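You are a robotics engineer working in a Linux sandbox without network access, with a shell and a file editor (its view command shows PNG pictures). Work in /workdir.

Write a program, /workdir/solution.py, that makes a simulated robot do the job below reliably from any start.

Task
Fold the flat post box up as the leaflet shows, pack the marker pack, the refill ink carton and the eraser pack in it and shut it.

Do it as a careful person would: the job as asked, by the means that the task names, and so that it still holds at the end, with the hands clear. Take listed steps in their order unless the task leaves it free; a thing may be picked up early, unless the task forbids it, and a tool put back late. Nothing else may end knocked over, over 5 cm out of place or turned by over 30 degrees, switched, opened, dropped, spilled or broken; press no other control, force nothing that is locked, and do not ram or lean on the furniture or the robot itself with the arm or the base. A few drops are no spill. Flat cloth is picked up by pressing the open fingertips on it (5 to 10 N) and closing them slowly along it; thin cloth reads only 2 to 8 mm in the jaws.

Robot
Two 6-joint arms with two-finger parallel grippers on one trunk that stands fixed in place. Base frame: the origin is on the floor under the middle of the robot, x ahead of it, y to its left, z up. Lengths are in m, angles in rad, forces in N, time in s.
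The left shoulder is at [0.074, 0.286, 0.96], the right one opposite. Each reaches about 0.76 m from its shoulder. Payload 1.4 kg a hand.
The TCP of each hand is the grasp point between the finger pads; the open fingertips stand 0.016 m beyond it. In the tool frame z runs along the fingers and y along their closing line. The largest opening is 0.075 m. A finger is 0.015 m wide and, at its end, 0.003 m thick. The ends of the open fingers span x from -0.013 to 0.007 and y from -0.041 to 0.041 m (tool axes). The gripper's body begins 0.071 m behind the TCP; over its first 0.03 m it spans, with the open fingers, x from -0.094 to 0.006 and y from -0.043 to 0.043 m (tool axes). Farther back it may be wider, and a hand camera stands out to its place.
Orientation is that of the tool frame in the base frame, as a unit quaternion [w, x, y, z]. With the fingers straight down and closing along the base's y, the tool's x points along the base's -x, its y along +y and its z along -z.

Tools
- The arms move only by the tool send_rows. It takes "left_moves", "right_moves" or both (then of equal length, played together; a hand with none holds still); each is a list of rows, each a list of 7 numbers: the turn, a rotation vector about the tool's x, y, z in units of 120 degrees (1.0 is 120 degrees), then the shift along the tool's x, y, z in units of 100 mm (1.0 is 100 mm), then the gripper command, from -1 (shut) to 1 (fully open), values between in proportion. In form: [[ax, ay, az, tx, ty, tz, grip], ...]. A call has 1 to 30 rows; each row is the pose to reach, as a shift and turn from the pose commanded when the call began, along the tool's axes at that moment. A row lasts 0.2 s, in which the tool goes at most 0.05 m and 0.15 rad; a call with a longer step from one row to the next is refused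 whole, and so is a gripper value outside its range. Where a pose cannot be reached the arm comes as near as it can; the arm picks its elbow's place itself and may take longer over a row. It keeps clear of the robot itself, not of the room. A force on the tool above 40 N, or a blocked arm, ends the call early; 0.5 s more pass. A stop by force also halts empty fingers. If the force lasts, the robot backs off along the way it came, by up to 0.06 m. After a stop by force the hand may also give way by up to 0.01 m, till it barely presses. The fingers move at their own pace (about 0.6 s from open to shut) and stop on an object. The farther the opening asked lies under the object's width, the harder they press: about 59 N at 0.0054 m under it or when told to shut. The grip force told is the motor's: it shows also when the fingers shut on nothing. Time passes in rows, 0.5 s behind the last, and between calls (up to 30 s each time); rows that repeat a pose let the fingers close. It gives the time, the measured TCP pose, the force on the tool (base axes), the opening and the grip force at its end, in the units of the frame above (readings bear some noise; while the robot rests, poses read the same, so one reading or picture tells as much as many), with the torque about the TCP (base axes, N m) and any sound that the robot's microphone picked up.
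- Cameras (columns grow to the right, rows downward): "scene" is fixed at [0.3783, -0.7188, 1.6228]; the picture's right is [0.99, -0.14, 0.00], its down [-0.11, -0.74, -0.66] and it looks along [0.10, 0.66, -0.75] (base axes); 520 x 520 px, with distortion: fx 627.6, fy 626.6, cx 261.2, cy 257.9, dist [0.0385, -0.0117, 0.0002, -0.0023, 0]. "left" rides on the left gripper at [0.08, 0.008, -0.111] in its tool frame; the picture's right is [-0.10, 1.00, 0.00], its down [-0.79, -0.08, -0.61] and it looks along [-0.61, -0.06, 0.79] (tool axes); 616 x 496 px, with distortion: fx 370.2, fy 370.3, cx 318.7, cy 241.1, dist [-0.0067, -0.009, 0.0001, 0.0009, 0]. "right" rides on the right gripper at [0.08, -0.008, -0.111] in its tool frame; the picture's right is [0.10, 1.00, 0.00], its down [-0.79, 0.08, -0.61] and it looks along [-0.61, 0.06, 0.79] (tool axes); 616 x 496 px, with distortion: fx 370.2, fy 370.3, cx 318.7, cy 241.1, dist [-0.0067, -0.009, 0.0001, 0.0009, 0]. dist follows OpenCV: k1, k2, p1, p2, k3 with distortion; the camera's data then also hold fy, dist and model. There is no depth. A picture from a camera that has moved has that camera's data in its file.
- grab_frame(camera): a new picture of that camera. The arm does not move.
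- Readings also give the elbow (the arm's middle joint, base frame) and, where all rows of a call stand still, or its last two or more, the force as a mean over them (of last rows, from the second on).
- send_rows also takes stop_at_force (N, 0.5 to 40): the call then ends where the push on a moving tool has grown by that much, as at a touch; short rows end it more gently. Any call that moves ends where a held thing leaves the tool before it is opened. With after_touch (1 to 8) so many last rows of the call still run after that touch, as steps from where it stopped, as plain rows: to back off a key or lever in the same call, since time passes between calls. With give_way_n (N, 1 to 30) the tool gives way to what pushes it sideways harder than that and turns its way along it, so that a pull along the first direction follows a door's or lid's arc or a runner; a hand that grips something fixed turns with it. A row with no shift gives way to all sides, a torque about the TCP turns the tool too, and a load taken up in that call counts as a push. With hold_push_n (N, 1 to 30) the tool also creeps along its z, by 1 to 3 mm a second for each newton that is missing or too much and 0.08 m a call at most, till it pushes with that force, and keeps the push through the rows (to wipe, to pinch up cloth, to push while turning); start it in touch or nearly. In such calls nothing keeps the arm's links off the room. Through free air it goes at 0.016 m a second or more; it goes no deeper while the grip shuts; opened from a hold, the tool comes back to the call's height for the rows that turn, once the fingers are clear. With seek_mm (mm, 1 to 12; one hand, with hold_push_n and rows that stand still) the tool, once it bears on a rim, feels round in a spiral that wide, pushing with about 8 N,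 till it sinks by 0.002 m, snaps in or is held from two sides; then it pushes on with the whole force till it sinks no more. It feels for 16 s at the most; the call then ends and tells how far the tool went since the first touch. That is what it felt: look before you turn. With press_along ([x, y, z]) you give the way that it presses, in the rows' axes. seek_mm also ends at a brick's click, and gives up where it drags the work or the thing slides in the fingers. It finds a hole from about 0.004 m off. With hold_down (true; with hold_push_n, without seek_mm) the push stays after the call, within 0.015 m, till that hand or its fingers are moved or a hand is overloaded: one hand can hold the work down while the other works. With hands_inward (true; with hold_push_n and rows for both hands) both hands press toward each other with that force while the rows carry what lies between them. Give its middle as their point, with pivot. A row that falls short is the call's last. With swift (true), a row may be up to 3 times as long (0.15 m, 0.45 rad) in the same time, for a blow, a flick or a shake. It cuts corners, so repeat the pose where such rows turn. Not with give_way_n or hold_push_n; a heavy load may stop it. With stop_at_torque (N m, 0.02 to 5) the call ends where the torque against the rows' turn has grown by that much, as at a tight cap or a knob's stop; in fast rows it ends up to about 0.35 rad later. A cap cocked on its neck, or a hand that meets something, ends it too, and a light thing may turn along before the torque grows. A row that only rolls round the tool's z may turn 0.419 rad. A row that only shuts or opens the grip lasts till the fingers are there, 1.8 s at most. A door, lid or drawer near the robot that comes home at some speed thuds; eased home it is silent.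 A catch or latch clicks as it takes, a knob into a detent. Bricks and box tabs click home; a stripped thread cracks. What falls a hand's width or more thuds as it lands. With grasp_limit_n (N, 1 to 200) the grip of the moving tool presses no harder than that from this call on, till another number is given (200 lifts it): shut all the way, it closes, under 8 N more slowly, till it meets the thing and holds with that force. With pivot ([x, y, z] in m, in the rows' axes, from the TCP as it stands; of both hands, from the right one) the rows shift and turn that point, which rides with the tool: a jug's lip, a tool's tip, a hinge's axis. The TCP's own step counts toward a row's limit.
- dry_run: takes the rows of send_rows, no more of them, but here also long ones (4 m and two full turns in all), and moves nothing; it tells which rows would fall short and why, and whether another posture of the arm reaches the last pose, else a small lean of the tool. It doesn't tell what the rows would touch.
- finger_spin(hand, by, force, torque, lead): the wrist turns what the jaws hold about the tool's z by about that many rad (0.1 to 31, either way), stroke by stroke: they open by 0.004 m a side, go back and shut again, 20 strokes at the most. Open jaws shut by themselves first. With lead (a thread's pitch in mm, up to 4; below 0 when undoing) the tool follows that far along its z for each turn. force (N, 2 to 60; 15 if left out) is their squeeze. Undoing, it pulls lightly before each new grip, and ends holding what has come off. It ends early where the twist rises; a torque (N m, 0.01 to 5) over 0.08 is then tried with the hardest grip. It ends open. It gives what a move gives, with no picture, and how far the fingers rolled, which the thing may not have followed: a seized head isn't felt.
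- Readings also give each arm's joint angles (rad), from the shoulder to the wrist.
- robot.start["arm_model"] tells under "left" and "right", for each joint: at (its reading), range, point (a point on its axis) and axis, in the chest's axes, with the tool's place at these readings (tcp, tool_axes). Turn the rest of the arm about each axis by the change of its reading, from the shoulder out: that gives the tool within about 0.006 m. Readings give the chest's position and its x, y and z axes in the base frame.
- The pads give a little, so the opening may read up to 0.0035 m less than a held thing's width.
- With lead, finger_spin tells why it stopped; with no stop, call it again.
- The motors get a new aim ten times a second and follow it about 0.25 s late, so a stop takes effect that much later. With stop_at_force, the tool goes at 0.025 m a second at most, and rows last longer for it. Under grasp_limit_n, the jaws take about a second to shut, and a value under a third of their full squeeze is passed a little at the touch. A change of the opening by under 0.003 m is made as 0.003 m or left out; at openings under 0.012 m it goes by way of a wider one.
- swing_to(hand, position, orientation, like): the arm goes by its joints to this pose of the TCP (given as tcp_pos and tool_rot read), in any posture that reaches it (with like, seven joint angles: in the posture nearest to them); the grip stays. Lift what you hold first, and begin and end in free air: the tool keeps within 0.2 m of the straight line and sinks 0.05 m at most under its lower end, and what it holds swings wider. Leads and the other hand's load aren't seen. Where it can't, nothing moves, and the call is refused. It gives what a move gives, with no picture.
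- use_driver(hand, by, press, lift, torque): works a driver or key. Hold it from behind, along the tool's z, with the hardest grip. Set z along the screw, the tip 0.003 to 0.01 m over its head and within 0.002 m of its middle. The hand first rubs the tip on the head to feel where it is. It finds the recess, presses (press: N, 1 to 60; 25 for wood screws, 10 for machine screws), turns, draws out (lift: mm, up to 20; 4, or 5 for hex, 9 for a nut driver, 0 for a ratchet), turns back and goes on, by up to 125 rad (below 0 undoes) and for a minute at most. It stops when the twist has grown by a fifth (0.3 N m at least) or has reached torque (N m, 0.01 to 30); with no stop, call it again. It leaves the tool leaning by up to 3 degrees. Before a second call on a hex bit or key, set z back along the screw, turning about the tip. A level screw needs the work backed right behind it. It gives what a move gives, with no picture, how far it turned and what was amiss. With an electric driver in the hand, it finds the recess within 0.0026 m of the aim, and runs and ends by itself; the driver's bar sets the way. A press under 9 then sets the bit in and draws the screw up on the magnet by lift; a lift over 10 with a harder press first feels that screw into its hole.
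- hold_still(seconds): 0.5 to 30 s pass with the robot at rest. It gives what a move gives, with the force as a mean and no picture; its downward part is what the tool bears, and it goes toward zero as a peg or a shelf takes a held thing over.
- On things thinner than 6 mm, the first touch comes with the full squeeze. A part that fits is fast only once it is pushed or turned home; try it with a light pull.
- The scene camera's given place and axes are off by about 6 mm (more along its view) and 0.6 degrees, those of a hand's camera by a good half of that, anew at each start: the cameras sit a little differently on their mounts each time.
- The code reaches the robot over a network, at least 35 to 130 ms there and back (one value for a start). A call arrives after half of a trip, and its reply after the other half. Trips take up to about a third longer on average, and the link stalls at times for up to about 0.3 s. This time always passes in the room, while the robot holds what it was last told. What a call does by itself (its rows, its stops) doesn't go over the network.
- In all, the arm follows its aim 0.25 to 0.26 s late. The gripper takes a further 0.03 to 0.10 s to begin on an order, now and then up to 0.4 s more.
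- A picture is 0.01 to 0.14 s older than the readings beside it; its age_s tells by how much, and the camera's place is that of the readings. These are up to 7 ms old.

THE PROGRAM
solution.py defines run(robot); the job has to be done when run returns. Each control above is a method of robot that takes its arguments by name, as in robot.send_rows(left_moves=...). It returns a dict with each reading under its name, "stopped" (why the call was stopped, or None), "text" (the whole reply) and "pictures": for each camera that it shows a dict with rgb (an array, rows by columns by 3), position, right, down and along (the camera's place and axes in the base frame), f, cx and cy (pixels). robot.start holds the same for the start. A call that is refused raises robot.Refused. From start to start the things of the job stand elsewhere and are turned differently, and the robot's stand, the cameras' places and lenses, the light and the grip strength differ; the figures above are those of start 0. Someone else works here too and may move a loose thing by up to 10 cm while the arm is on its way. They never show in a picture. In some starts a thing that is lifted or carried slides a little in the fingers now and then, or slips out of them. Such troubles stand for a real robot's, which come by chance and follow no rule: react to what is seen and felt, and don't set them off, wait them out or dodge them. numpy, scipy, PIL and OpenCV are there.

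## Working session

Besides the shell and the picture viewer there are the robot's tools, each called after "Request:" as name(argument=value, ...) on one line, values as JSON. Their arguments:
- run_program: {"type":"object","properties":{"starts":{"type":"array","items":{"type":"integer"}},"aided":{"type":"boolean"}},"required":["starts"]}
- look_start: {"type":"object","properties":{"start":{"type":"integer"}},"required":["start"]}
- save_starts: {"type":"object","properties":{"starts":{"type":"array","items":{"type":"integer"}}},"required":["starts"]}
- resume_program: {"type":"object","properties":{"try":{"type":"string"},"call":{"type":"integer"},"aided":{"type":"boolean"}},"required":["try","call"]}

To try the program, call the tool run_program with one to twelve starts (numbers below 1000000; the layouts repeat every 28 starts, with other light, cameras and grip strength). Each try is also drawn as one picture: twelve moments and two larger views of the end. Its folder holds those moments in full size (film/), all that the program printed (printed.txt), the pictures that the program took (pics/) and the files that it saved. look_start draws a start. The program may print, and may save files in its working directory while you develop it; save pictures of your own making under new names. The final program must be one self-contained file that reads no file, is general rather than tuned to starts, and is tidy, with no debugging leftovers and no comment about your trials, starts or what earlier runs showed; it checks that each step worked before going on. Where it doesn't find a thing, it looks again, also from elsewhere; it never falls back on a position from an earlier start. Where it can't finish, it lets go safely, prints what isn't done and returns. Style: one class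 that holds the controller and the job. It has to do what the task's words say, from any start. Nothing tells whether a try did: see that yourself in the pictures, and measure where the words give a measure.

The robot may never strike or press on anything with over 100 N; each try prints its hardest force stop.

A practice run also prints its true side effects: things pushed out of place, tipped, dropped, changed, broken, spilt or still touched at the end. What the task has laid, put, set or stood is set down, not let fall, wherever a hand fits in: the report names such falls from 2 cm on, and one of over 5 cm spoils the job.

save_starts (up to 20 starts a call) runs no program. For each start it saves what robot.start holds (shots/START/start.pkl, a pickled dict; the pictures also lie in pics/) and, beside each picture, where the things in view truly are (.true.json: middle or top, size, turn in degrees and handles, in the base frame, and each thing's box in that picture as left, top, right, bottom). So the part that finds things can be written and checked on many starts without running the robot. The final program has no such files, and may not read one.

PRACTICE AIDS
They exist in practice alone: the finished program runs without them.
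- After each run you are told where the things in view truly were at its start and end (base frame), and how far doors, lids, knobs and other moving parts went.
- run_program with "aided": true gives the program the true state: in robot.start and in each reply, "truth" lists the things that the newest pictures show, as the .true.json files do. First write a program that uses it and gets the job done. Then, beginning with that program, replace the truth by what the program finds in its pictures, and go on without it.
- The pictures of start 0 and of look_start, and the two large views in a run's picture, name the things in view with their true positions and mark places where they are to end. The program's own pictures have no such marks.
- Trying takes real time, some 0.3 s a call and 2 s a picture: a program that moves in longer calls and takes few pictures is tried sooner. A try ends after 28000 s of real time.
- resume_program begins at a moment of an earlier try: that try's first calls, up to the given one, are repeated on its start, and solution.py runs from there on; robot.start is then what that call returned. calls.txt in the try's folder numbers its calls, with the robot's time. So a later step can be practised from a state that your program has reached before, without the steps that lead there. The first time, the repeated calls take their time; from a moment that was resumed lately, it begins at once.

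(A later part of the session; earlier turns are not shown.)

View /workdir/v/b.png

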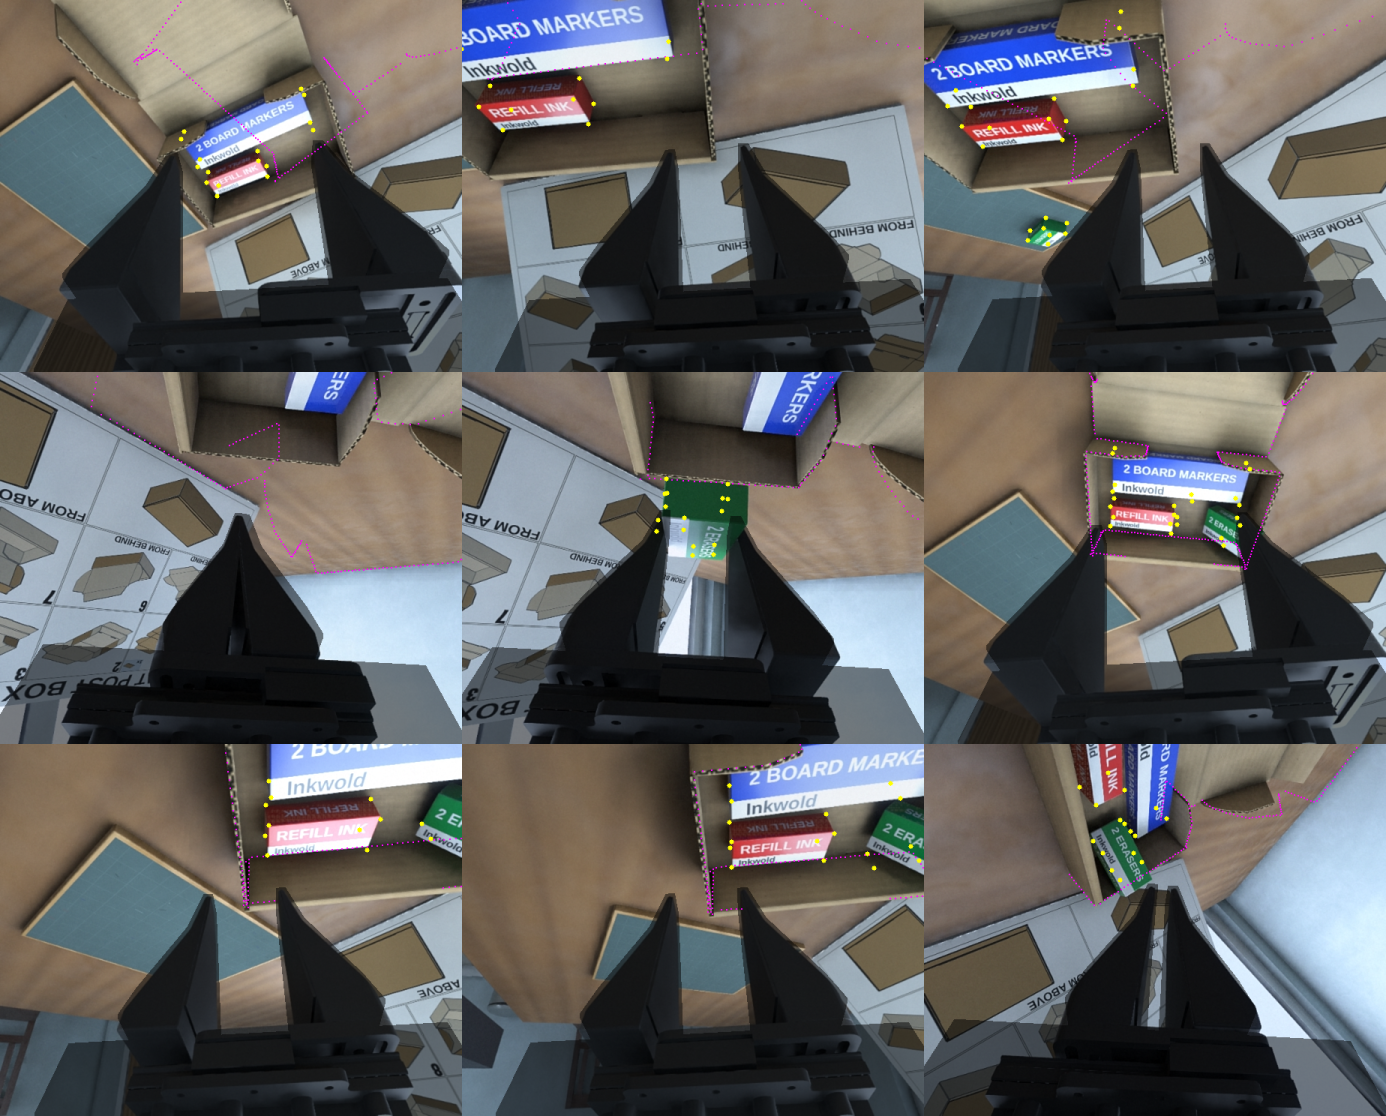

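View /workdir/v/a.png

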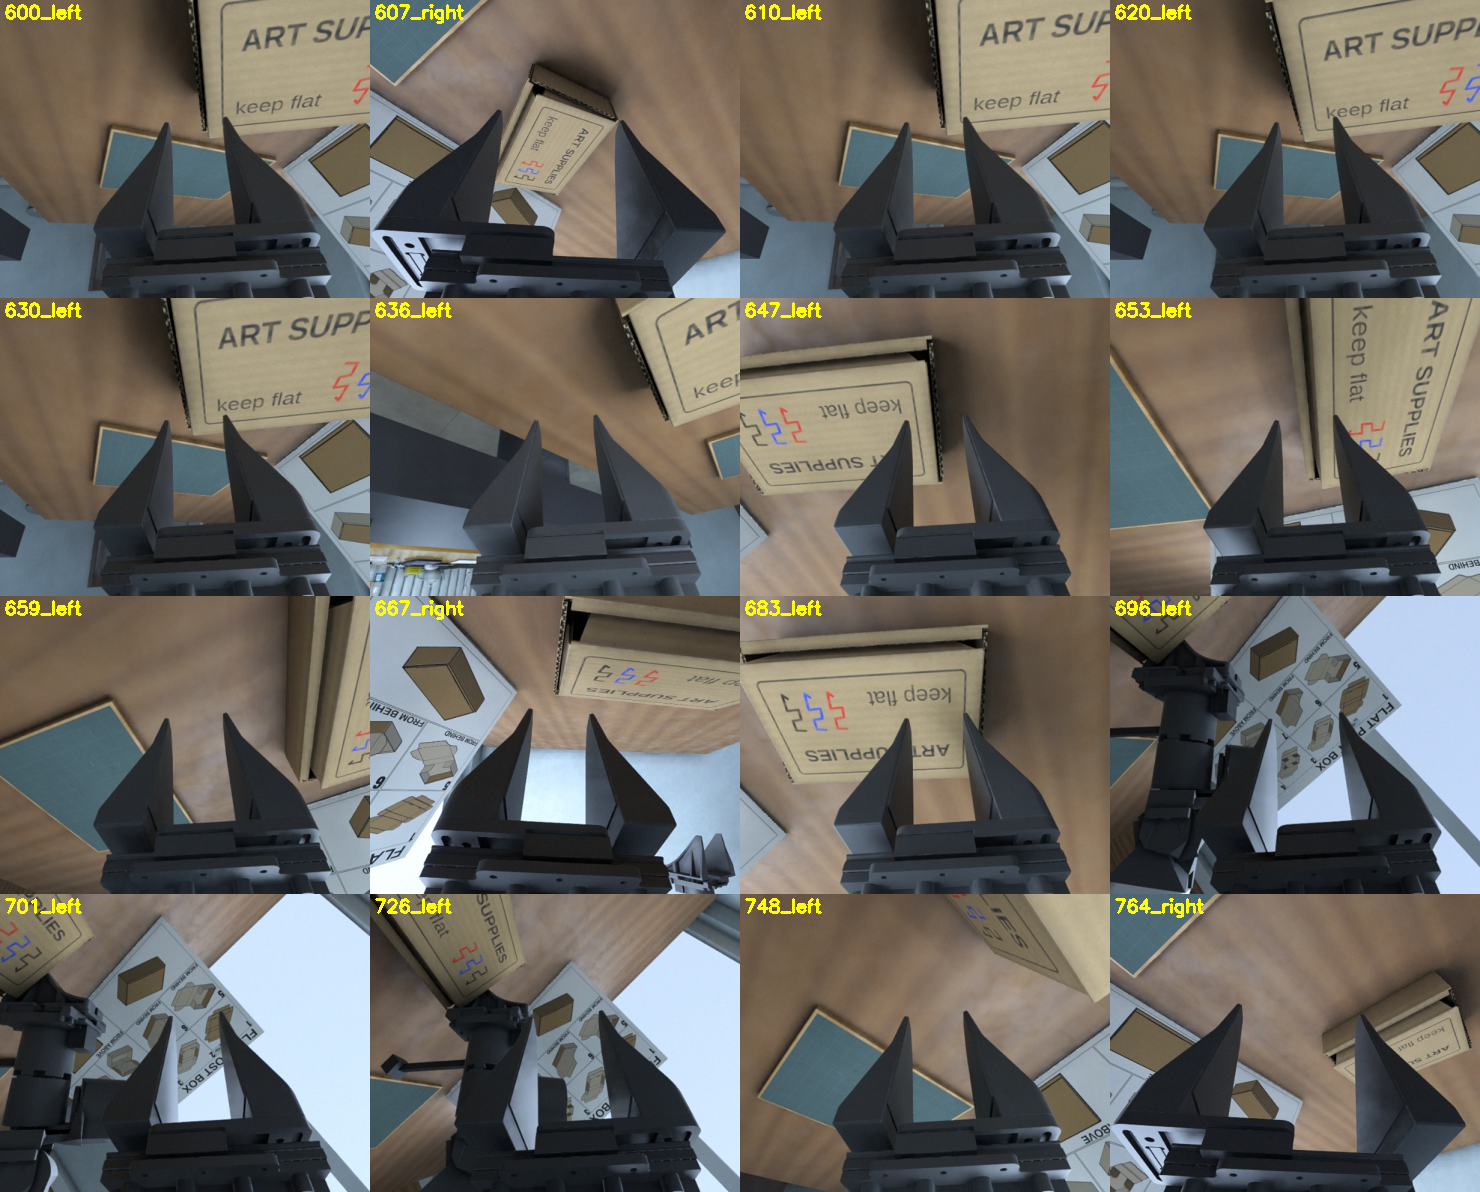

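```bash
cd /workdir; ls; ls runs 2>/dev/null | tail -20; wc -l src/*.py solution.py; cat dev/pics.py
```

```text
bak
dev
pics
runs
shots
solution.py
src
start0
v
109_start55
109_start56
109_start57
109_start58
109_start59
109_start61
109_start62
109_start78
110_start63
110_start64
110_start65
110_start66
110_start67
110_start68
110_start69
110_start70
110_start71
110_start72
110_start79
110_start84
   354 src/a_geometry.py
    75 src/a_hunt.py
   349 src/a_paths.py
   280 src/b_control.py
   347 src/c_vision.py
   297 src/c_zplan.py
   131 src/d_fold.py
   242 src/e_pack.py
  2087 solution.py
  4162 total
"""pics.py RUN_startN n n ... : tiles the program's pictures into v/a.png"""
import sys,glob,cv2,numpy as np
d='/workdir/runs/'+sys.argv[1]; F=sorted(glob.glob(d+'/pics/*.png')); ims=[]
sel=[]
for a in sys.argv[2:]:
    if a[0]=='-': sel.append(F[int(a)])
    elif ':' in a: lo,hi=map(int,a.split(':')); sel+=[f for f in F if lo<=int(f.split('/')[-1][:3].rstrip('_'))<=hi]
    else: sel+=[f for f in F if f.split('/')[-1].startswith('%03d_'%int(a))]
n=2 if len(sel)<=4 else 3 if len(sel)<=9 else 4; size={2:(616,496),3:(462,372),4:(370,298)}[n]
for f in sel:
    i=cv2.resize(cv2.imread(f),size,interpolation=cv2.INTER_AREA); cv2.putText(i,f.split('/')[-1][:-4],(4,18),0,.6,(0,255,255),2); ims.append(i)
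n=min(n,len(ims))
while len(ims)%n: ims.append(ims[0]*0)
cv2.imwrite('/workdir/v/a.png',np.vstack([np.hstack(ims[i:i+n]) for i in range(0,len(ims),n)]))
```

```bash
cd /workdir; cat src/e_pack.py
```

```text
    # ------------------------------------------------------------ packing

    def boxed(self, name):
        """Whether one of the goods was last seen between the walls of the box."""
        return (np.abs(apply(inv(self.box), (*self.goods[name][:2], TABLE))[:2]) < (62, 92)).all()

    def best_pick(self, name, hand, pitch):
        """The strokes that pick one of the goods up with the least lean, and the room that they have."""
        frame, now, boxed, rated = self.lying(self.goods[name]), self.box @ self.tool(hand), self.boxed(name), []
        for heading, lean in product((0, 180), (0,) if boxed else (0, -8, 8, -16, 16)):
            strokes = picking(name, stance(heading, pitch, lean), 9 if boxed else 22)
            poses = frame @ [strokes[key][-1][0] for key in ("reach", "lift", "view")]
            room = 300 * solve(hand, poses, np.radians(self.state[ERRORS[hand]][:6]))[1].min() - 10
            rated.append((min(room, 20) - abs(lean) / 2 + 3 * poses[0, :3, 0] @ now[:3, 0], room, strokes))
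        return max(rated, key=itemgetter(0))[1:]

    def fetch(self, name):
        """Finds one of the goods and gets it within reach. Returns the room to pick it up, by hand and pitch."""
        for tries in range(4):
            self.seek(name)
            rooms = {(hand, pitch): self.best_pick(name, hand, pitch)[0] for hand, pitch in product(SIDE, (8, 22, 38))}
            point = self.lying(self.goods[name])[:3, 3]
            hand = "left" if point[1] > 0 else "right"
            out = from_base(hand, point)
            if max(rooms.values()) > 0 and (tries > 1 or np.hypot(*out) < (545 if name in self.missed else 615)):
                return rooms
            path, frame = drawing(name, np.hypot(*out)), pose(rot(UP, bearing(out)), point)
            self.log(self.n, "DRAW", hand, np.hypot(*out), max(rooms.values()))
            if 500 < np.hypot(*out) < 715 and self.travel(hand, path[0], frame):
                self.move({hand: path[1:]}, 8, frame)
                self.settle(hand)
        raise RuntimeError(f"the {name} lies out of reach")

    def pack_ways(self, name):
        rooms = self.fetch(name)
        return [way_of(name, hand, placing(name, stance(heading, pitch)), pitch / 50)
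                for (hand, pitch), heading in product(rooms, (90, -90)) if rooms[hand, pitch] >= min(12, max(rooms.values()))]

    def pick(self, name, hand, pitch):
        """Follows one of the goods till it lies right under the hand, and lifts it."""
        for _ in range(4):
            place = self.goods[name]
            room, strokes = self.best_pick(name, hand, pitch)
            if not (room > -8 and self.travel(hand, strokes["view"][0], self.lying(place)) and self.spot(name, self.grab(hand))):
                return False
            if np.hypot(*(self.goods[name] - place)[:2]) < 7:
                break
        strokes, frame = self.best_pick(name, hand, pitch)[1], self.lying(self.goods[name])
        if not self.move({hand: strokes["reach"]}, 8, frame):
            return False
        lack = (frame @ strokes["reach"][-1][0] - self.box @ self.tool(hand))[:3, 3]
        frame = pose(p=np.clip(lack, -8, 8)) @ frame
        self.move({hand: strokes["reach"][-1:]}, 8, frame)
        self.limit_grip(hand, GRIP_FORCE)
        self.tell("reach %s %s" % (lack, apply(inv(self.lying(self.goods[name])) @ self.box, self.fingertips(hand))), cam=None)
        return self.move({hand: strokes["grip"] + strokes["lift"]}, 12, frame) and self.holds(name, hand)

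    def holds(self, name, hand):
        return GOODS[name][2] - 6 < self.opening(hand) < GOODS[name][1] + 4

    def put_in(self, name, hand, strokes, pitch):
        """Sets one of the goods down in the box, allowing for how it sits in the jaws. Returns whether it was
        still held."""
        grasp = inv(aim(stance(0, pitch), GRIP_HEIGHT * UP, 0)[0])
        self.load = apply(grasp, CORNERS * np.add(GOODS[name], 10) - 5 * UP)[np.array(FACES)]
        for height in (40, 60, 50):
            if self.approach(hand, strokes, height):
                break
            self.look("scene")
        self.load = ()
        frame = self.box @ pose(p=-strokes["lower"][0][0][:3, :3] @ self.off_grasp(name, hand, grasp))
        self.log("off", (inv(self.box) @ frame)[:3, 3])
        held = self.holds(name, hand) and self.move({hand: strokes["lower"]}, 7, frame) and self.holds(name, hand)
        self.tell("lower", hand, cam=None)
        self.move({hand: strokes["release"]}, 9, frame)
        return held

    def inside(self, name):
        """Whether one of the goods lies in the box and leaves room for the wings and the flap."""
        corners = apply(inv(self.box) @ self.lying(self.goods[name]), CORNERS * GOODS[name])
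        return (np.abs(corners[:, :2] - (5, 0)) < (62, 84)).all()

    def pack(self, way):
        name, hand, strokes = way[:3]
        pitch = np.degrees(np.arccos(-strokes["lower"][0][0][2, 2]))
        if self.pick(name, hand, pitch):
            placed = self.put_in(name, hand, strokes, pitch)
        else:
            placed = False
            self.retreat(hand)
            self.missed.add(name)
        self.settle(hand)
        self.limit_grip(hand)
        if placed:
            self.refind()
            self.packed = {good for good in self.packed | {name} if not self.spot(good, self.picture) or self.inside(good)}

    def pack_goods(self):
        for name in [*GOODS] * 3:
            if name not in self.packed:
                self.hands_off()
                self.repeat([name], self.pack_ways, self.pack, lambda good, _: good in self.packed)

    # ------------------------------------------------------------ shutting

    def shut_ways(self):
        ways = []
        for hand, along in product(SIDE, (-40, 0, 40)):
            tucks = [way_of("flap", OTHER[hand], tucking(along + aside, stance(heading, pitch)), pitch / 5 + abs(aside) / 2)
                     for aside, heading, pitch in product((-15, 0, 15), (90, -90), (0, 15, 30))]
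            ways += [way_of("lid", hand, shutting(along, stance(heading, pitch), self.angle("back"), self.angle("lid")),
                            pitch / 100 + abs(along) / 40, RIM_PRESSES, tucks) for heading, pitch in product((90, -90), (0, 25))]
        return ways

    def bring_lid_over(self, hand, strokes):
        """Leaves the hand bearing straight down on the lid, as any other push would slide the box once
        that is let go."""
        self.work(hand, strokes["enter"] + strokes["raise"], 8)
        self.bend(hand, strokes["bend"], 30)
        self.reading = self.robot.hold_still(seconds=6)
        self.tell("half", hand, self.helper)
        self.extra[hand] *= 0
        through = self.work(hand, strokes["slide"], 6) and self.insist(hand, 1, 14)
        self.tell("slide", hand)
        T = self.tool(hand)
        self.joints[hand], self.lag[hand], self.extra[hand] = self.read_joints(hand), np.zeros(6), np.zeros(6)
        return through and self.work(hand, [(T, aim(T[:3, :3], UP, 0, (-1, 0, -4))[1])])

    def catch_flap(self, way):
        """The hand that held the box takes the lid over by its flap. Returns the way in which it does."""
        self.tell("slid", way.hand, self.helper)
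        before = self.fingertips(way.hand)
        self.let_go()
        self.expect_place(4, self.state[PLACE] + self.box[:3, :2] @ (self.fingertips(way.hand) - before)[:2] * 1.25)
        self.log("box slid", self.state[PLACE])
        self.expect_folds(1, back=90.5, lid=44)  # so that the hand comes from well above
        # The fingertips on the lid tell how far it has come.
        u, _, z = self.fingertips(way.hand) - (61.6, 0, 51)
        guesses = [{"lid": (bearing((z, -u)) + more, 2), "flap": (self.angle("flap") - less, 3)}
                   for more, less in product((0, 3, -5), (1, 8))]
        tuck = self.sequel(way, self.box)[0]
        if z < 17 or not self.approach(tuck.hand, tuck.strokes, guesses=guesses):
            return None
        back, lid, flap = self.chain("flap")
        shift = flap_spot(back, min(lid, sum(AJAR[:2]) - back), flap) - flap_spot(*AJAR)
        self.move({tuck.hand: tuck.strokes["touch"]}, 6, self.box @ pose(p=shift))
        self.tell("touch", tuck.hand)
        self.move({tuck.hand: tuck.strokes["catch"]}, 4)
        self.tell("catch", tuck.hand)
        return tuck

    def tuck_flap(self, way, tuck):
        """Returns whether the fingers end up on a lid that is down."""
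        hand, strokes, T = tuck.hand, tuck.strokes, way.strokes["fence"][-1][0]
        self.helper, self.hold = way.hand, Hold(tuple(apply(T, TIP * UP)), T[:3, :3], 18, OPEN, OPEN)
        self.move({way.hand: way.strokes["fence"]}, 9)
        self.tell("fence", way.hand, hand)
        # If the flap's edge lands on the front wall, the finger lets it rise and turns it farther in.
        turn, down = strokes["bend"][1:3], strokes["bend"][3:]
        again = [[(pose(p=(more, 0, 2 + more)) @ T, effort) for T, effort in turn] + down for more in (4, 8)]
        for path in [strokes["bend"], *again]:
            through, (u, _, z) = self.bend(hand, path, 25, VERTICAL, 5), self.fingertips(hand)
            home = through and u < 5 and z < (64 if u < -12 else 68)
            self.tell("tuck", hand)
            self.extra[hand] *= 0
            if home or u > -12:
                break
        if home:
            self.work(hand, strokes["hop"], 8)
            self.tell("hop", hand)
            self.work(hand, strokes["press"], 5)
            self.insist(hand, 2, 20, VERTICAL)
            self.tell("home", hand)
            home = bool(38 < self.fingertips(hand)[2] < 55)
        if home:
            self.reading = self.robot.hold_still(seconds=20)
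        else:  # the lid would spring against the fence and shove the box away
            self.work(hand, [shifted((self.tool(hand), self.effort[hand]))])
            self.let_go()
            self.park(way.hand)
        self.work(hand, strokes["release"][0 if home else -1:])
        self.settle(hand)
        return home

    def is_shut(self):
        """From behind, a box whose lid has sprung up looks much like a shut one, but it shows its goods."""
        self.hands_off()
        hand = "left" if self.box[1, 3] > 0 else "right"
        self.peer(hand, self.box[:3, 3])
        picture = self.grab(hand)
        if any(self.spot(name, picture) and self.boxed(name) for name in GOODS):
            return False
        self.refind(*(lid_guess(*angles) for angles in (*DOWN, *SPRUNG[:2])))
        return self.chain("lid").sum() > 173

    def shut(self):
        """One hand brings the lid over; the other holds the box, then tucks the flap in."""
        for _ in range(6):
            if self.chain("lid").sum() < 150:
                with suppress(RuntimeError):
                    self.fold_lid(6)
            way = self.prepare(self.shut_ways())
            self.log(self.n, "== shut")
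            tuck = self.bring_lid_over(way.hand, way.strokes) and self.catch_flap(way)
            self.move({way.hand: way.strokes["leave"]}, 9)
            home = tuck and self.tuck_flap(way, tuck)
            if home and self.is_shut():
                return
            if tuck and not home:  # a wing may have landed on its side wall
                self.limp = {"back", *WINGS}
            self.guesses = [lid_guess(*angles) for angles in ((*SPRUNG, DOWN[1]) if tuck else SPRUNG[1:])]
            self.refind(*self.guesses)
        raise RuntimeError("the lid does not stay shut")

    # ------------------------------------------------------------ the job

    def stand_clear(self):
        for hand in SIDE:
            if hand != self.helper and self.fingertips(hand)[2] < 55:
                self.retreat(hand)
        self.hands_off()
        for hand in [*SIDE] * 2:
            self.park(hand)

    def run(self):
        steps = {"finding the flat box": self.survey, "folding the walls": self.fold_walls,
                 "folding the lid's flap and wings": self.fold_lid, "checking the back ears": self.check_ears,
                 "packing the goods": self.pack_goods, "shutting the box": self.shut}
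        try:
            for what in list(steps):
                steps[what]()
                del steps[what]
            print("The box is folded, packed and shut.")
        except (RuntimeError, self.robot.Refused) as trouble:
            print(f"Stopped: {trouble}. Not done: {', '.join(steps)}.")
        finally:
            self.stand_clear()


def run(robot):
    BoxPacker(robot).run()
```

```bash
cd /workdir; cat src/a_paths.py
```

```text
# ---------------------------------------------------------------- strokes of the hands
# Each function gives named lists of waypoints in the box frame for tool axes R.

# One way to do a step; holds are the ways in which the other hand may keep the blank still meanwhile,
# and sequels those in which it may finish the step while the first hand stays where its strokes end.
Way = namedtuple("Way", "name hand strokes keys cost holds sequels")
# A hold that is only a makeshift counts as having little room.
Hold = namedtuple("Hold", "point R force opening shut room", defaults=(0, 0, 50))
HOVER = 55.0
LAST = {"front": "inner", "back": "flap"}  # the panels that end these two chains
PRISE = 9.0  # the push that lifts a flat edge
DWELL = 15  # rows for which a crease is kept bent, so that it springs back less
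COUNTER = 0.3  # share of a push that the holding hand leans against
PACE = dict(rock=5, prise=5, enter=4, hold=9, bend=8, roll=8, stand=8, press=4, release=16)  # mm a row
AJAR = 85, 55, 57  # back wall, lid and flap when the tucking begins
# What the same hinges may show after a try at shutting, some with a spread of their own.
DOWN = ((88, 3), (96, 6), (84, 3)), ((87, 3), (76, 8), (80, 8))
SPRUNG = ((50, 3), (54, 4), 20), *(((49, 2), (lid, 4), (55, 6)) for lid in (42, 30, 18)), (20, 40, (55, 6))
GRIP_HEIGHT, GRIP_FORCE = 6.0, 14.0  # of the fingertips on the goods
# Where each of the goods goes down into the box, and where it comes to rest.
SLOTS = dict(zip(GOODS, (((14, 0), (25, 0)), ((-21, 39), (-23, 39)), ((-22, -44), (-23, -36)))))
PRESSING = [stance(heading, pitch, lean) for heading in range(0, 360, 30)
            for pitch, lean in ((0, 0), (30, 0), (0, 30), (0, -30), (25, 30), (25, -30), (40, 0))]


def press_holds(points, force, room=50):
    return [Hold((*point[:2], CARD), R, force, room=room) for point in points for R in PRESSING]


def grip_holds(points, force, heading=0):
    """Grips on a wall with the fingers clear of the back ears."""
    holds = [Hold(point, stance(heading + flip, pitch), force, 36) for point in points for flip in (0, 180) for pitch in (-12, 0, 20, 40)]
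    outline = np.linspace(FINGER[[1, 2]], FINGER[[0, 4]], 8).reshape(-1, 3) - TIP * UP
    return [hold for hold in holds if all(u < 50 or z > 51 for u, _, z in outline @ hold.R.T + hold.point)]


FRONT_GRIPS = grip_holds([(-58, v, 28) for v in (-55, 0, 55)], 8, 90)
SIDE_GRIPS = grip_holds([(u, 92 * s, 25) for u in (-15, 15) for s in SIDE.values()], 18)
RIM_PRESSES = [Hold((-55.5, v, 53), rot(V, -42) @ stance(heading, pitch), 15, 8, 8)  # clear of the closing lid
               for v in (-40, 0, 40) for heading in (90, -90) for pitch in (0, 15, 30)]
BASE_PRESSES = [hold for hold in press_holds([(20, v) for v in (-30, 0, 30)], 21)  # clear of the upright lid
                if ((BODY_BALLS[:, :3] - TIP * UP) @ hold.R[0] + BODY_BALLS[:, 3]).max() < 50]


def clear_of_roll(hold):
    """Whether a holding hand stays out of the sweep of the front wall's inner half."""
    balls = np.vstack([FINGER_BALLS, BODY_BALLS])
    u, v, z = ((balls[:, :3] - TIP * UP) @ hold.R.T + hold.point).T
    return (np.maximum(np.abs(v) - 89, np.hypot(u + 58, z - 50) - 48) > balls[:, 3]).all()


# A side that is held upright stops the front wall; one that leans out lets it pass.
ROLL_GRIPS = list(filter(clear_of_roll, grip_holds([(u, 92 * s, 25) for u in (15, 23) for s in SIDE.values()], 16)))


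def key_poses(strokes):
    """A few of the poses that the strokes pass through, with the forces and the openings there."""
    path = sum(strokes.values(), [])
    keys = [shifted(path[0], UP * HOVER)]
    for T, effort in path:
        if all(np.abs(T - key)[:3].max(0) @ [40, 40, 40, 1] + 3 * np.abs(effort - other)[1:4].max() > 22 for key, other in keys):
            keys.append((T, effort))
    poses, efforts = map(np.array, zip(*keys))
    return poses, efforts[:, 1:4], efforts[:, 0]


def hinge_line(name, along):
    """A point on the hinge of a flat panel, the hinge's axis, the way out and how far the edge is."""
    _, point, axis, _ = PANELS[name]
    out, outline = np.cross(UP, axis), PANELS[LAST.get(name, name)][3]
    return point + along * np.abs(axis), axis, out, dot(outline - point[:2], out[:2]).max()


def holding(hold):
    """Takes a standing wall between the fingers, or sets their tips on the card, and presses down."""
    def at(height, opening, force=0):
        return aim(hold.R, hold.point + height * UP, opening, -UP * force, lead=lowest(hold.R))

    wide, shut = hold.opening, hold.shut
    return {"hold": [at(3, wide), at(3, shut)] + [at(0, shut)] * (3 if wide > shut else 1) + [at(0, shut, hold.force)],
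            "release": [at(0, shut), at(2, wide), at(4, wide), at(6, wide), shifted(at(6, wide), -60 * hold.R[:, 2])]}


def swinging(which, end, R):
    """Sweeps an ear between the fingers, pinches it and turns it round its corner, nearly up to its side."""
    away, inward = (-U if end == "front" else U), -SIDE[which] * V

    def turned(angle, opening, height=31, far=46, aside=0):
        Q = rot(np.cross(away, inward), angle)
        return aim(Q @ R, 58.3 * away - 91.5 * inward + Q @ (away * far - inward * aside) + height * UP, opening, lead=lowest(R))

    return {"grip": [turned(26, OPEN, far=11, aside=6), turned(26, 44, far=32), turned(26, 16), turned(26, 0), turned(26, 0)],
            "swing": [turned(angle, 0) for angle in np.linspace(26, 163, 12)] + [turned(163, 0)] * (DWELL if end == "back" else 1),
            "release": [turned(angle, 0) for angle in np.linspace(163, 90, 5)]
            + [turned(90, 24), turned(90, 24), turned(90, 24, 75)]}


def folded(name, **angles):
    """Pose of a panel when the hinges have these angles."""
    return panel_poses([angles.get(hinge, 0) for hinge in HINGES])[NAMES.index(name)]


def with_finger(R, side, point, opening, force=(0, 0, 0)):
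    """A waypoint with the tip of the finger that lies toward that side at the point."""
    across = R[:, 1] * np.sign(R[:, 1] @ side)
    return aim(R, point - across * opening / 2, opening, force, np.asarray(point), lowest(R))


def prising(name, along, R):
    """A finger's heel slides along the table against the edge of a flat panel. As the finger rocks
    onto its toe it takes the edge up; then it swivels under it and rises till the crease gives."""
    hinge, axis, out, length = hinge_line(name, along)

    def at(inside, height, push, down, pitch=0, swivel=8, lean=11):
        Q = rot(UP, swivel * np.sign(np.cross(R[:, 0], out)[2])) @ rot(axis, -lean) @ R @ rot(V, -pitch)
        heel = hinge * [1, 1, 0] + out * (length - inside) + UP * (height + max(0, (HEEL - TOE) * Q[2, 0]))
        return aim(Q, heel - 22 * Q[:, 1] * np.sign(Q[:, 1] @ out), 44, -push * out - down * UP, heel, HEEL)

    rises = [at(3 + 0.7 * height ** 2 / length, height, np.interp(height, (15, 35, 100), (20, 13, 6)),
                np.interp(height, (0, 15), (6, -130 / length)), 26, -10, 24) for height in length * np.array([0, 0.15, 0.4, 0.7])]
    return {"push": [at(-7, 5, 0, 0), at(-7, 0, 0, 3), at(0, 0, 9, 4), at(0, 0, 20, 7)],
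            "rock": [at(0, 0, 20, 7), at(0, 0, 20, 6.5, 26)], "prise": rises}


def bending(name, along, R, now):
    """A finger's pad lifts the edge of a side, gets behind it and bends it so far over that it
    springs back to upright."""
    hinge, axis, out, length = hinge_line(name, along)

    def at(angle, force=(0, 0, 0), drop=0.0, outside=0.0):
        point = hinge + rot(axis, angle) @ (out * length - UP * CARD / 2) - drop * rot(axis, max(angle, 80)) @ out
        return with_finger(rot(axis, -np.interp(angle, (20, 90), (22, 0))) @ R, out, point + out * outside,
                           np.interp(angle, (30, 90), (44, 34)), force)

    def behind(angle, force=5.0):
        way = rot(axis, angle) @ (UP - out * np.interp(angle, (30, 90), (1.2, 0.15)))
        return at(angle, way * force, np.interp(angle, (95, 130), (15, 12)))

    return {"enter": [at(now, drop=-5, outside=14), at(now, drop=15, outside=14), at(now, drop=15)],
            "bend": [behind(angle) for angle in (32, 50, 70, 90, 110, 128, 145, 158) if angle > now + 4],
            "dwell": [behind(158)] * DWELL,
            "release": [behind(133, 2.5), behind(108, 1), at(78, drop=10, outside=4), shifted(at(78, outside=4), 40 * UP)]}


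def rolling(along, R, tilt, front, now):
    """The back of one finger pushes the upper half of the front wall over, then straight down, as a wall
    that is pushed in swings the ears into its way. The other finger backs the wall, the sooner the more
    the hand is tilted, and the jaws squeeze both halves together."""
    def behind(front, over, opening, force=0, ahead=0, tilt=tilt):
        point = apply(chained("inner", front, 0.6 * over, 0.4 * over), (-144 if force else -140, along, 0))
        return with_finger(rot(V, -tilt) @ R, U, point + ahead * U, opening, rot(V, min(front + 0.85 * over, 180)) @ UP * force)

    def backing(u, z, opening, force):
        return with_finger(rot(V, -33) @ R, -U, (u, along, z), opening, force * U)

    if now > 75:
        bend = [backing(-112, 26, OPEN, 0), backing(-85, 30, OPEN, 2), backing(-63, 37, OPEN, 7), backing(-63, 37, 38, 7)]
        roll = [behind(90, 118, 37, 9)]
    else:
        bend = [behind(front, now, 14, 0, -50, 0), behind(front, now, 14, 0, -8, 0), behind(70, now + 8, 30, tilt=0)]
        bend += [behind(90, over, 60, 7, ahead, tilt * min(over / 68, 1)) for over, ahead in ((20, 5), (45, 3), (68, -1), (90, -3))
                 if now + 10 <= over <= max(now + 35, 68)]
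        roll = [behind(90, 95, 64 - tilt, 9, -2), behind(90, 118, 48 - tilt / 2, 9)]
    return {"bend": bend, "roll": roll + [behind(90, 135, 31, 9, tilt=tilt / 2)],
            "squeeze": [aim(R, np.array([u, along, 16]), opening, -force * UP, lead=lowest(R))
                        for u, opening, force in ((-50, 28, 7), (-54, 18, 5), (-58, 0, 2), (-58, 0, 2), (-58, 0, 2))]}


def pinched(name, along, R, first, second, angle, force=(0, 0, 0), opening=0):
    """A waypoint with the last panel of a chain between the fingers."""
    hinge, _, out, _ = hinge_line(name, along)
    T = chained(name, first, second, angle)
    tilt = Rotation.align_vectors([T[:3, 2]], [-out])[0].as_matrix()
    return aim(tilt @ R, apply(T, hinge + 24 * out), opening, force, lead=lowest(R))


def pinching(name, along, R, first, second, now):
    """Brings one finger under the last panel of a chain, and pinches it."""
    hinge, _, out, length = hinge_line(name, along)
    slope = now + (first + second) * ("wing" not in name)
    angle = now - slope + np.interp(slope, (0, 70, 125), (42, 70, 125))
    shut = [pinched(name, along, R, first, second, angle, opening=opening) for opening in (14, 0, 0)]

    def under(far):
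        u, v, z = apply(chained(name, first, second, now), hinge + far * out - 13 * UP)
        return with_finger(shut[0][0][:3, :3], out, (u, v, max(z, 0)), 44, -3 * UP * (z < 0))

    return [under(length + 20), under(length - 6)] + shut


def withdrawing(rest):
    return [rest] + [shifted(rest, -far * rest[0][:3, 2], 36) for far in (0, 4, 60)]


def erecting(along, R, *now):
    """Pulls the front wall upright by its inner half."""
    def held(front, over, force=0):
        return pinched("inner", along, R, front, over / 2, over / 2, rot(V, front) @ (UP - 0.6 * U) * force)

    return {"grip": pinching("inner", along, R, *now), "bend": [held(25, 30, 5), held(60, 15, 5), held(88, 6, 6)],
            "release": withdrawing(held(50, 25))}


def lifting(along, R, *now):
    """Pulls the lid up taut by its flap, which bends the crease of the back wall, then turns the flap in.
    A lid that stands up already is laid back straight away, and a flap that is too far in is turned out first."""
    def held(back, lid, flap, pull=0, press=0):
        return pinched("flap", along, R, back, lid, flap, rot(-V, back + lid) @ U * pull - press * UP)

    if sum(now[:2]) > 75:
        path = [held(35, 30, 50 * (now[2] < 66)), held(20, 20, 70, press=2), held(8, 8, 96, press=3)]
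        rest = held(20, 20, 58)
    else:
        path = [held(18, 30, 0, 2), held(22, 50, 0, 5), held(58, 17, 0, 8), held(58, 17, 0, 8), held(40, 20, 0), held(10, 12, 60, press=3)]
        rest = held(5, 7, 60)
    return {"grip": pinching("flap", along, R, *now), "turn": path + [held(0, 0, 112, press=5)] * 2, "release": withdrawing(rest)}


def pulling(name, along, R, back, lid, now):
    """Pinches a wing of the raised lid and turns it up while it lays the lid down. Then
    one fingertip stands on the lid, and the other closes on the panel and presses it nearly flat."""
    hinge, axis, out, _ = hinge_line(name, along)

    def standing(angle, force, height=0, lever=32):
        span, rise = 58 - lever * np.cos(np.radians(183 - angle)), 32 * np.sin(np.radians(183 - angle)) - 2.2
        return with_finger(rot(axis, np.degrees(np.arctan2(rise, span))) @ R, -out, hinge - 58 * out + UP * (CARD / 2 + height),
                           np.hypot(span, rise), -force * UP - 3.5 * out * (height < 10))

    return {"grip": pinching(name, along, R, back, lid, now),
            "pull": [pinched(name, along, R, back * share, lid * share, max(angle, now), -force * UP)
                     for share, angle, force in ((0.7, 65, 3), (0.35, 85, 5), (0, 112, 5))],
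            "bend": [standing(75, 1, 7)],
            "stand": [standing(75, 5), standing(75, 20)],
            "press": [standing(angle, 20) for angle in (100, 120, 135, 150, 170)] + [standing(178, 20, lever=40)] * 3,
            "release": [standing(140, 14), standing(80, 4), standing(80, 0, 65)]}


def shutting(along, R, back, lid):
    """The shut fingers lift the lid by its front corner, then push low on it, so that the back wall
    stands up before the lid comes down. Later one stands on the table and the other is a fence for the box."""
    def at(back, lid, far, force=0.0, drag=0.3, shift=(0, 0, 0)):
        Q, (u, v, z) = rot(V, 36) @ R, apply(folded("lid", back=back, lid=lid), (109.6 + far, along, 0)) + shift
        return aim(Q, np.array([u, v, max(z, 2)]), 0, rot(-V, back + lid) @ (UP + U * drag) * force, lead=lowest(Q))

    def behind(u, z, opening=OPEN, force=0, tilt=18):
        return with_finger(rot(V, tilt) @ R, U, (u, along, z), opening, -force * (UP + 0.2 * U))

    if back + lid < 65:
        strokes = {"enter": [at(back, lid, 113, shift=(40, 0, 10)), at(back, lid, 113, shift=(26, 0, -16)),
                             at(back, lid, 113, 1, -0.5, (-4, 0, -16))],
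                   "raise": [at(max(back, 35), max(lid, 25), 85, 2), at(65, max(lid, 22), 38, 3)]}
    else:
        strokes = {"enter": [at(back, lid, 30, shift=(45, 0, 20)), at(back, lid, 22, shift=(14, 0, 0))],
                   "raise": [at(80, lid, 22, 4)]}
    return {**strokes, "bend": [at(90, max(lid, 28), 36, 6), at(90, max(lid, 45), 38, 7)],
            "slide": [at(90, max(lid, 50), 46, 5), at(86, max(lid, 59), 60, 3, -0.3)],
            "leave": [behind(55, 100, 0, tilt=36), behind(166, 48)],
            "fence": [behind(166, 12), behind(138, 7), behind(138, 0), behind(138, 0, force=18)]}


def tucking(along, R):
    """The front fingertip turns the flap in till it lies against its pad, and takes it down behind the
    front wall, while the rear one keeps the lid from rising. The pad leaves outward, as it would pull
    the flap up again, and the rear finger takes the lid down and presses it home."""
    def front(point, tilt, inward=0.0, down=0.0, opening=55):
        return with_finger(rot(V, -tilt) @ R, -U, point + along * V, opening, np.array([inward, 0, -down]))

    def rear(z, down=0.0):
        return with_finger(R, U, (-28, along, z), 66, -down * UP)

    return {"touch": [front(flap_spot(*AJAR) + 16 * UP, 18), front(flap_spot(*AJAR) + (1, 0, -4), 18, 0.5, 1.5)],
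            "catch": [front(flap_spot(85, 61, 66), 18, 0.5, 3)],
            "bend": [front((-56, 0, 86), 9, 3, 4), front((-47, 0, 81), 1, 5, 5), front((-39, 0, 77), -1, 5.5, 5),
                     front((-41, 0, 66), 6, 5.5, 5), front((-44, 0, 51), 15, 5, 6)],
            "hop": [front((-48, 0, 56), 7, 2, 5, 58), front((-62, 0, 59), -1, 0, 5, 70),
                    front((-74, 0, 58), -4, 0, 6, 74), front((-80, 0, 66), 0, opening=74), rear(72)],
            "press": [rear(50, 5), rear(50, 9)], "release": [rear(z) for z in (52, 58, 120)]}


def pressing(along, R):
    """The fingertips lie across the top of the doubled front wall and press on it, harder and harder."""
    def at(height, force=0):
        return aim(R, np.array([-56.5, along, 52 + height]), 5, force * (0.15 * U - UP), lead=lowest(R))

    return {"land": [at(12), at(0, 4)], "press": [at(0, force) for force in (12, 16, 21)]}


def chained(name, first, second, angle):
    """Pose of a panel that hangs on two others, for the angles of the three hinges."""
    parent = PANELS[name][0]
    return folded(name, **{PANELS[parent][0]: first, parent: second, name: angle})


def way_of(name, hand, strokes, cost=0.0, holds=(), sequels=()):
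    return Way(name, hand, strokes, key_poses(strokes), cost, holds, sequels)


def picking(name, R, play):
    """Takes one of the goods across its width, in its own frame."""
    def at(z, opening):
        return aim(R, (GRIP_HEIGHT + z + abs(R[2, 1]) * wide / 2.5) * UP, opening)

    wide, pitch = GOODS[name][1] + play, -np.degrees(R[2, 0])
    lookout = np.array([np.sign(R[0, 0]) * (25 + 2.4 * pitch), -90 * R[1, 2], 80])
    return {"view": [aim(R @ rot(V, min(pitch, 28)), lookout, OPEN)],
            "reach": [at(66, OPEN), at(52, wide), at(0, wide)], "grip": [at(0, 0)] * 3 + [at(25, 0)],
            "lift": [at(55, 0), shifted(at(95, 0), R[:, 2] * (-100, -100, 0))]}


def drawing(name, distance):
    """Draws one of the goods nearer with the fingertips on its top; the frame's x points away from the arm."""
    def at(x, z, force=0):
        return aim(R, np.array([x, 0, GOODS[name][2] + z]), 8, -force * (UP + 0.4 * U), lead=TOE)

    R = stance(0, np.interp(distance, (640, 700), (40, 53)))
    return [at(-8, 45), at(-8, 0), at(-8, 0, 8), at(-65, 0, 8), at(-65, 0), at(-65, 60)]


def placing(name, R):
    """Lowers one of the goods clear of the walls, shifts it to its place and sets it down."""
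    def at(place, z, opening=0, force=0):
        return aim(R, np.array([*place, CARD + GRIP_HEIGHT + z]), opening, -force * UP)

    (entry, rest), loose = SLOTS[name], GOODS[name][1] + 7
    return {"lower": [at(entry, 55), at(entry, 13), at(rest, 11), at(rest, 0, 0, 2)],
            "release": [at(rest, 0, loose)] * 3 + [at(rest, 22, loose), at(entry, 60, loose), at((0, 0), 95, OPEN)]}


def firmness(hand, points):
    """A stretched arm presses less firmly; this counts like room."""
    return np.interp(np.linalg.norm(from_base(hand, points), axis=-1), (590, 625, 640, 740), (50, 16, 8, 0))


def thrust(hand, points, forces):
    """An arm can't push hard straight away from its shoulder and keep its fingertips down; this counts like room."""
    outward = dot(np.asarray(forces)[..., :2], unit(from_base(hand, points)))
    return np.interp(outward, (11, 15, 17, 20), (50, 16, 8, 4))


def flap_spot(back, lid, flap):
    """The place on the flap's outside by which it is tucked in."""
    return apply(chained("flap", back, lid, flap), (251, 0, 0))


def lid_guess(back, lid, flap):
    return {"back": back, "lid": lid, "flap": flap, **dict.fromkeys(WINGS, (92, 3))}
```

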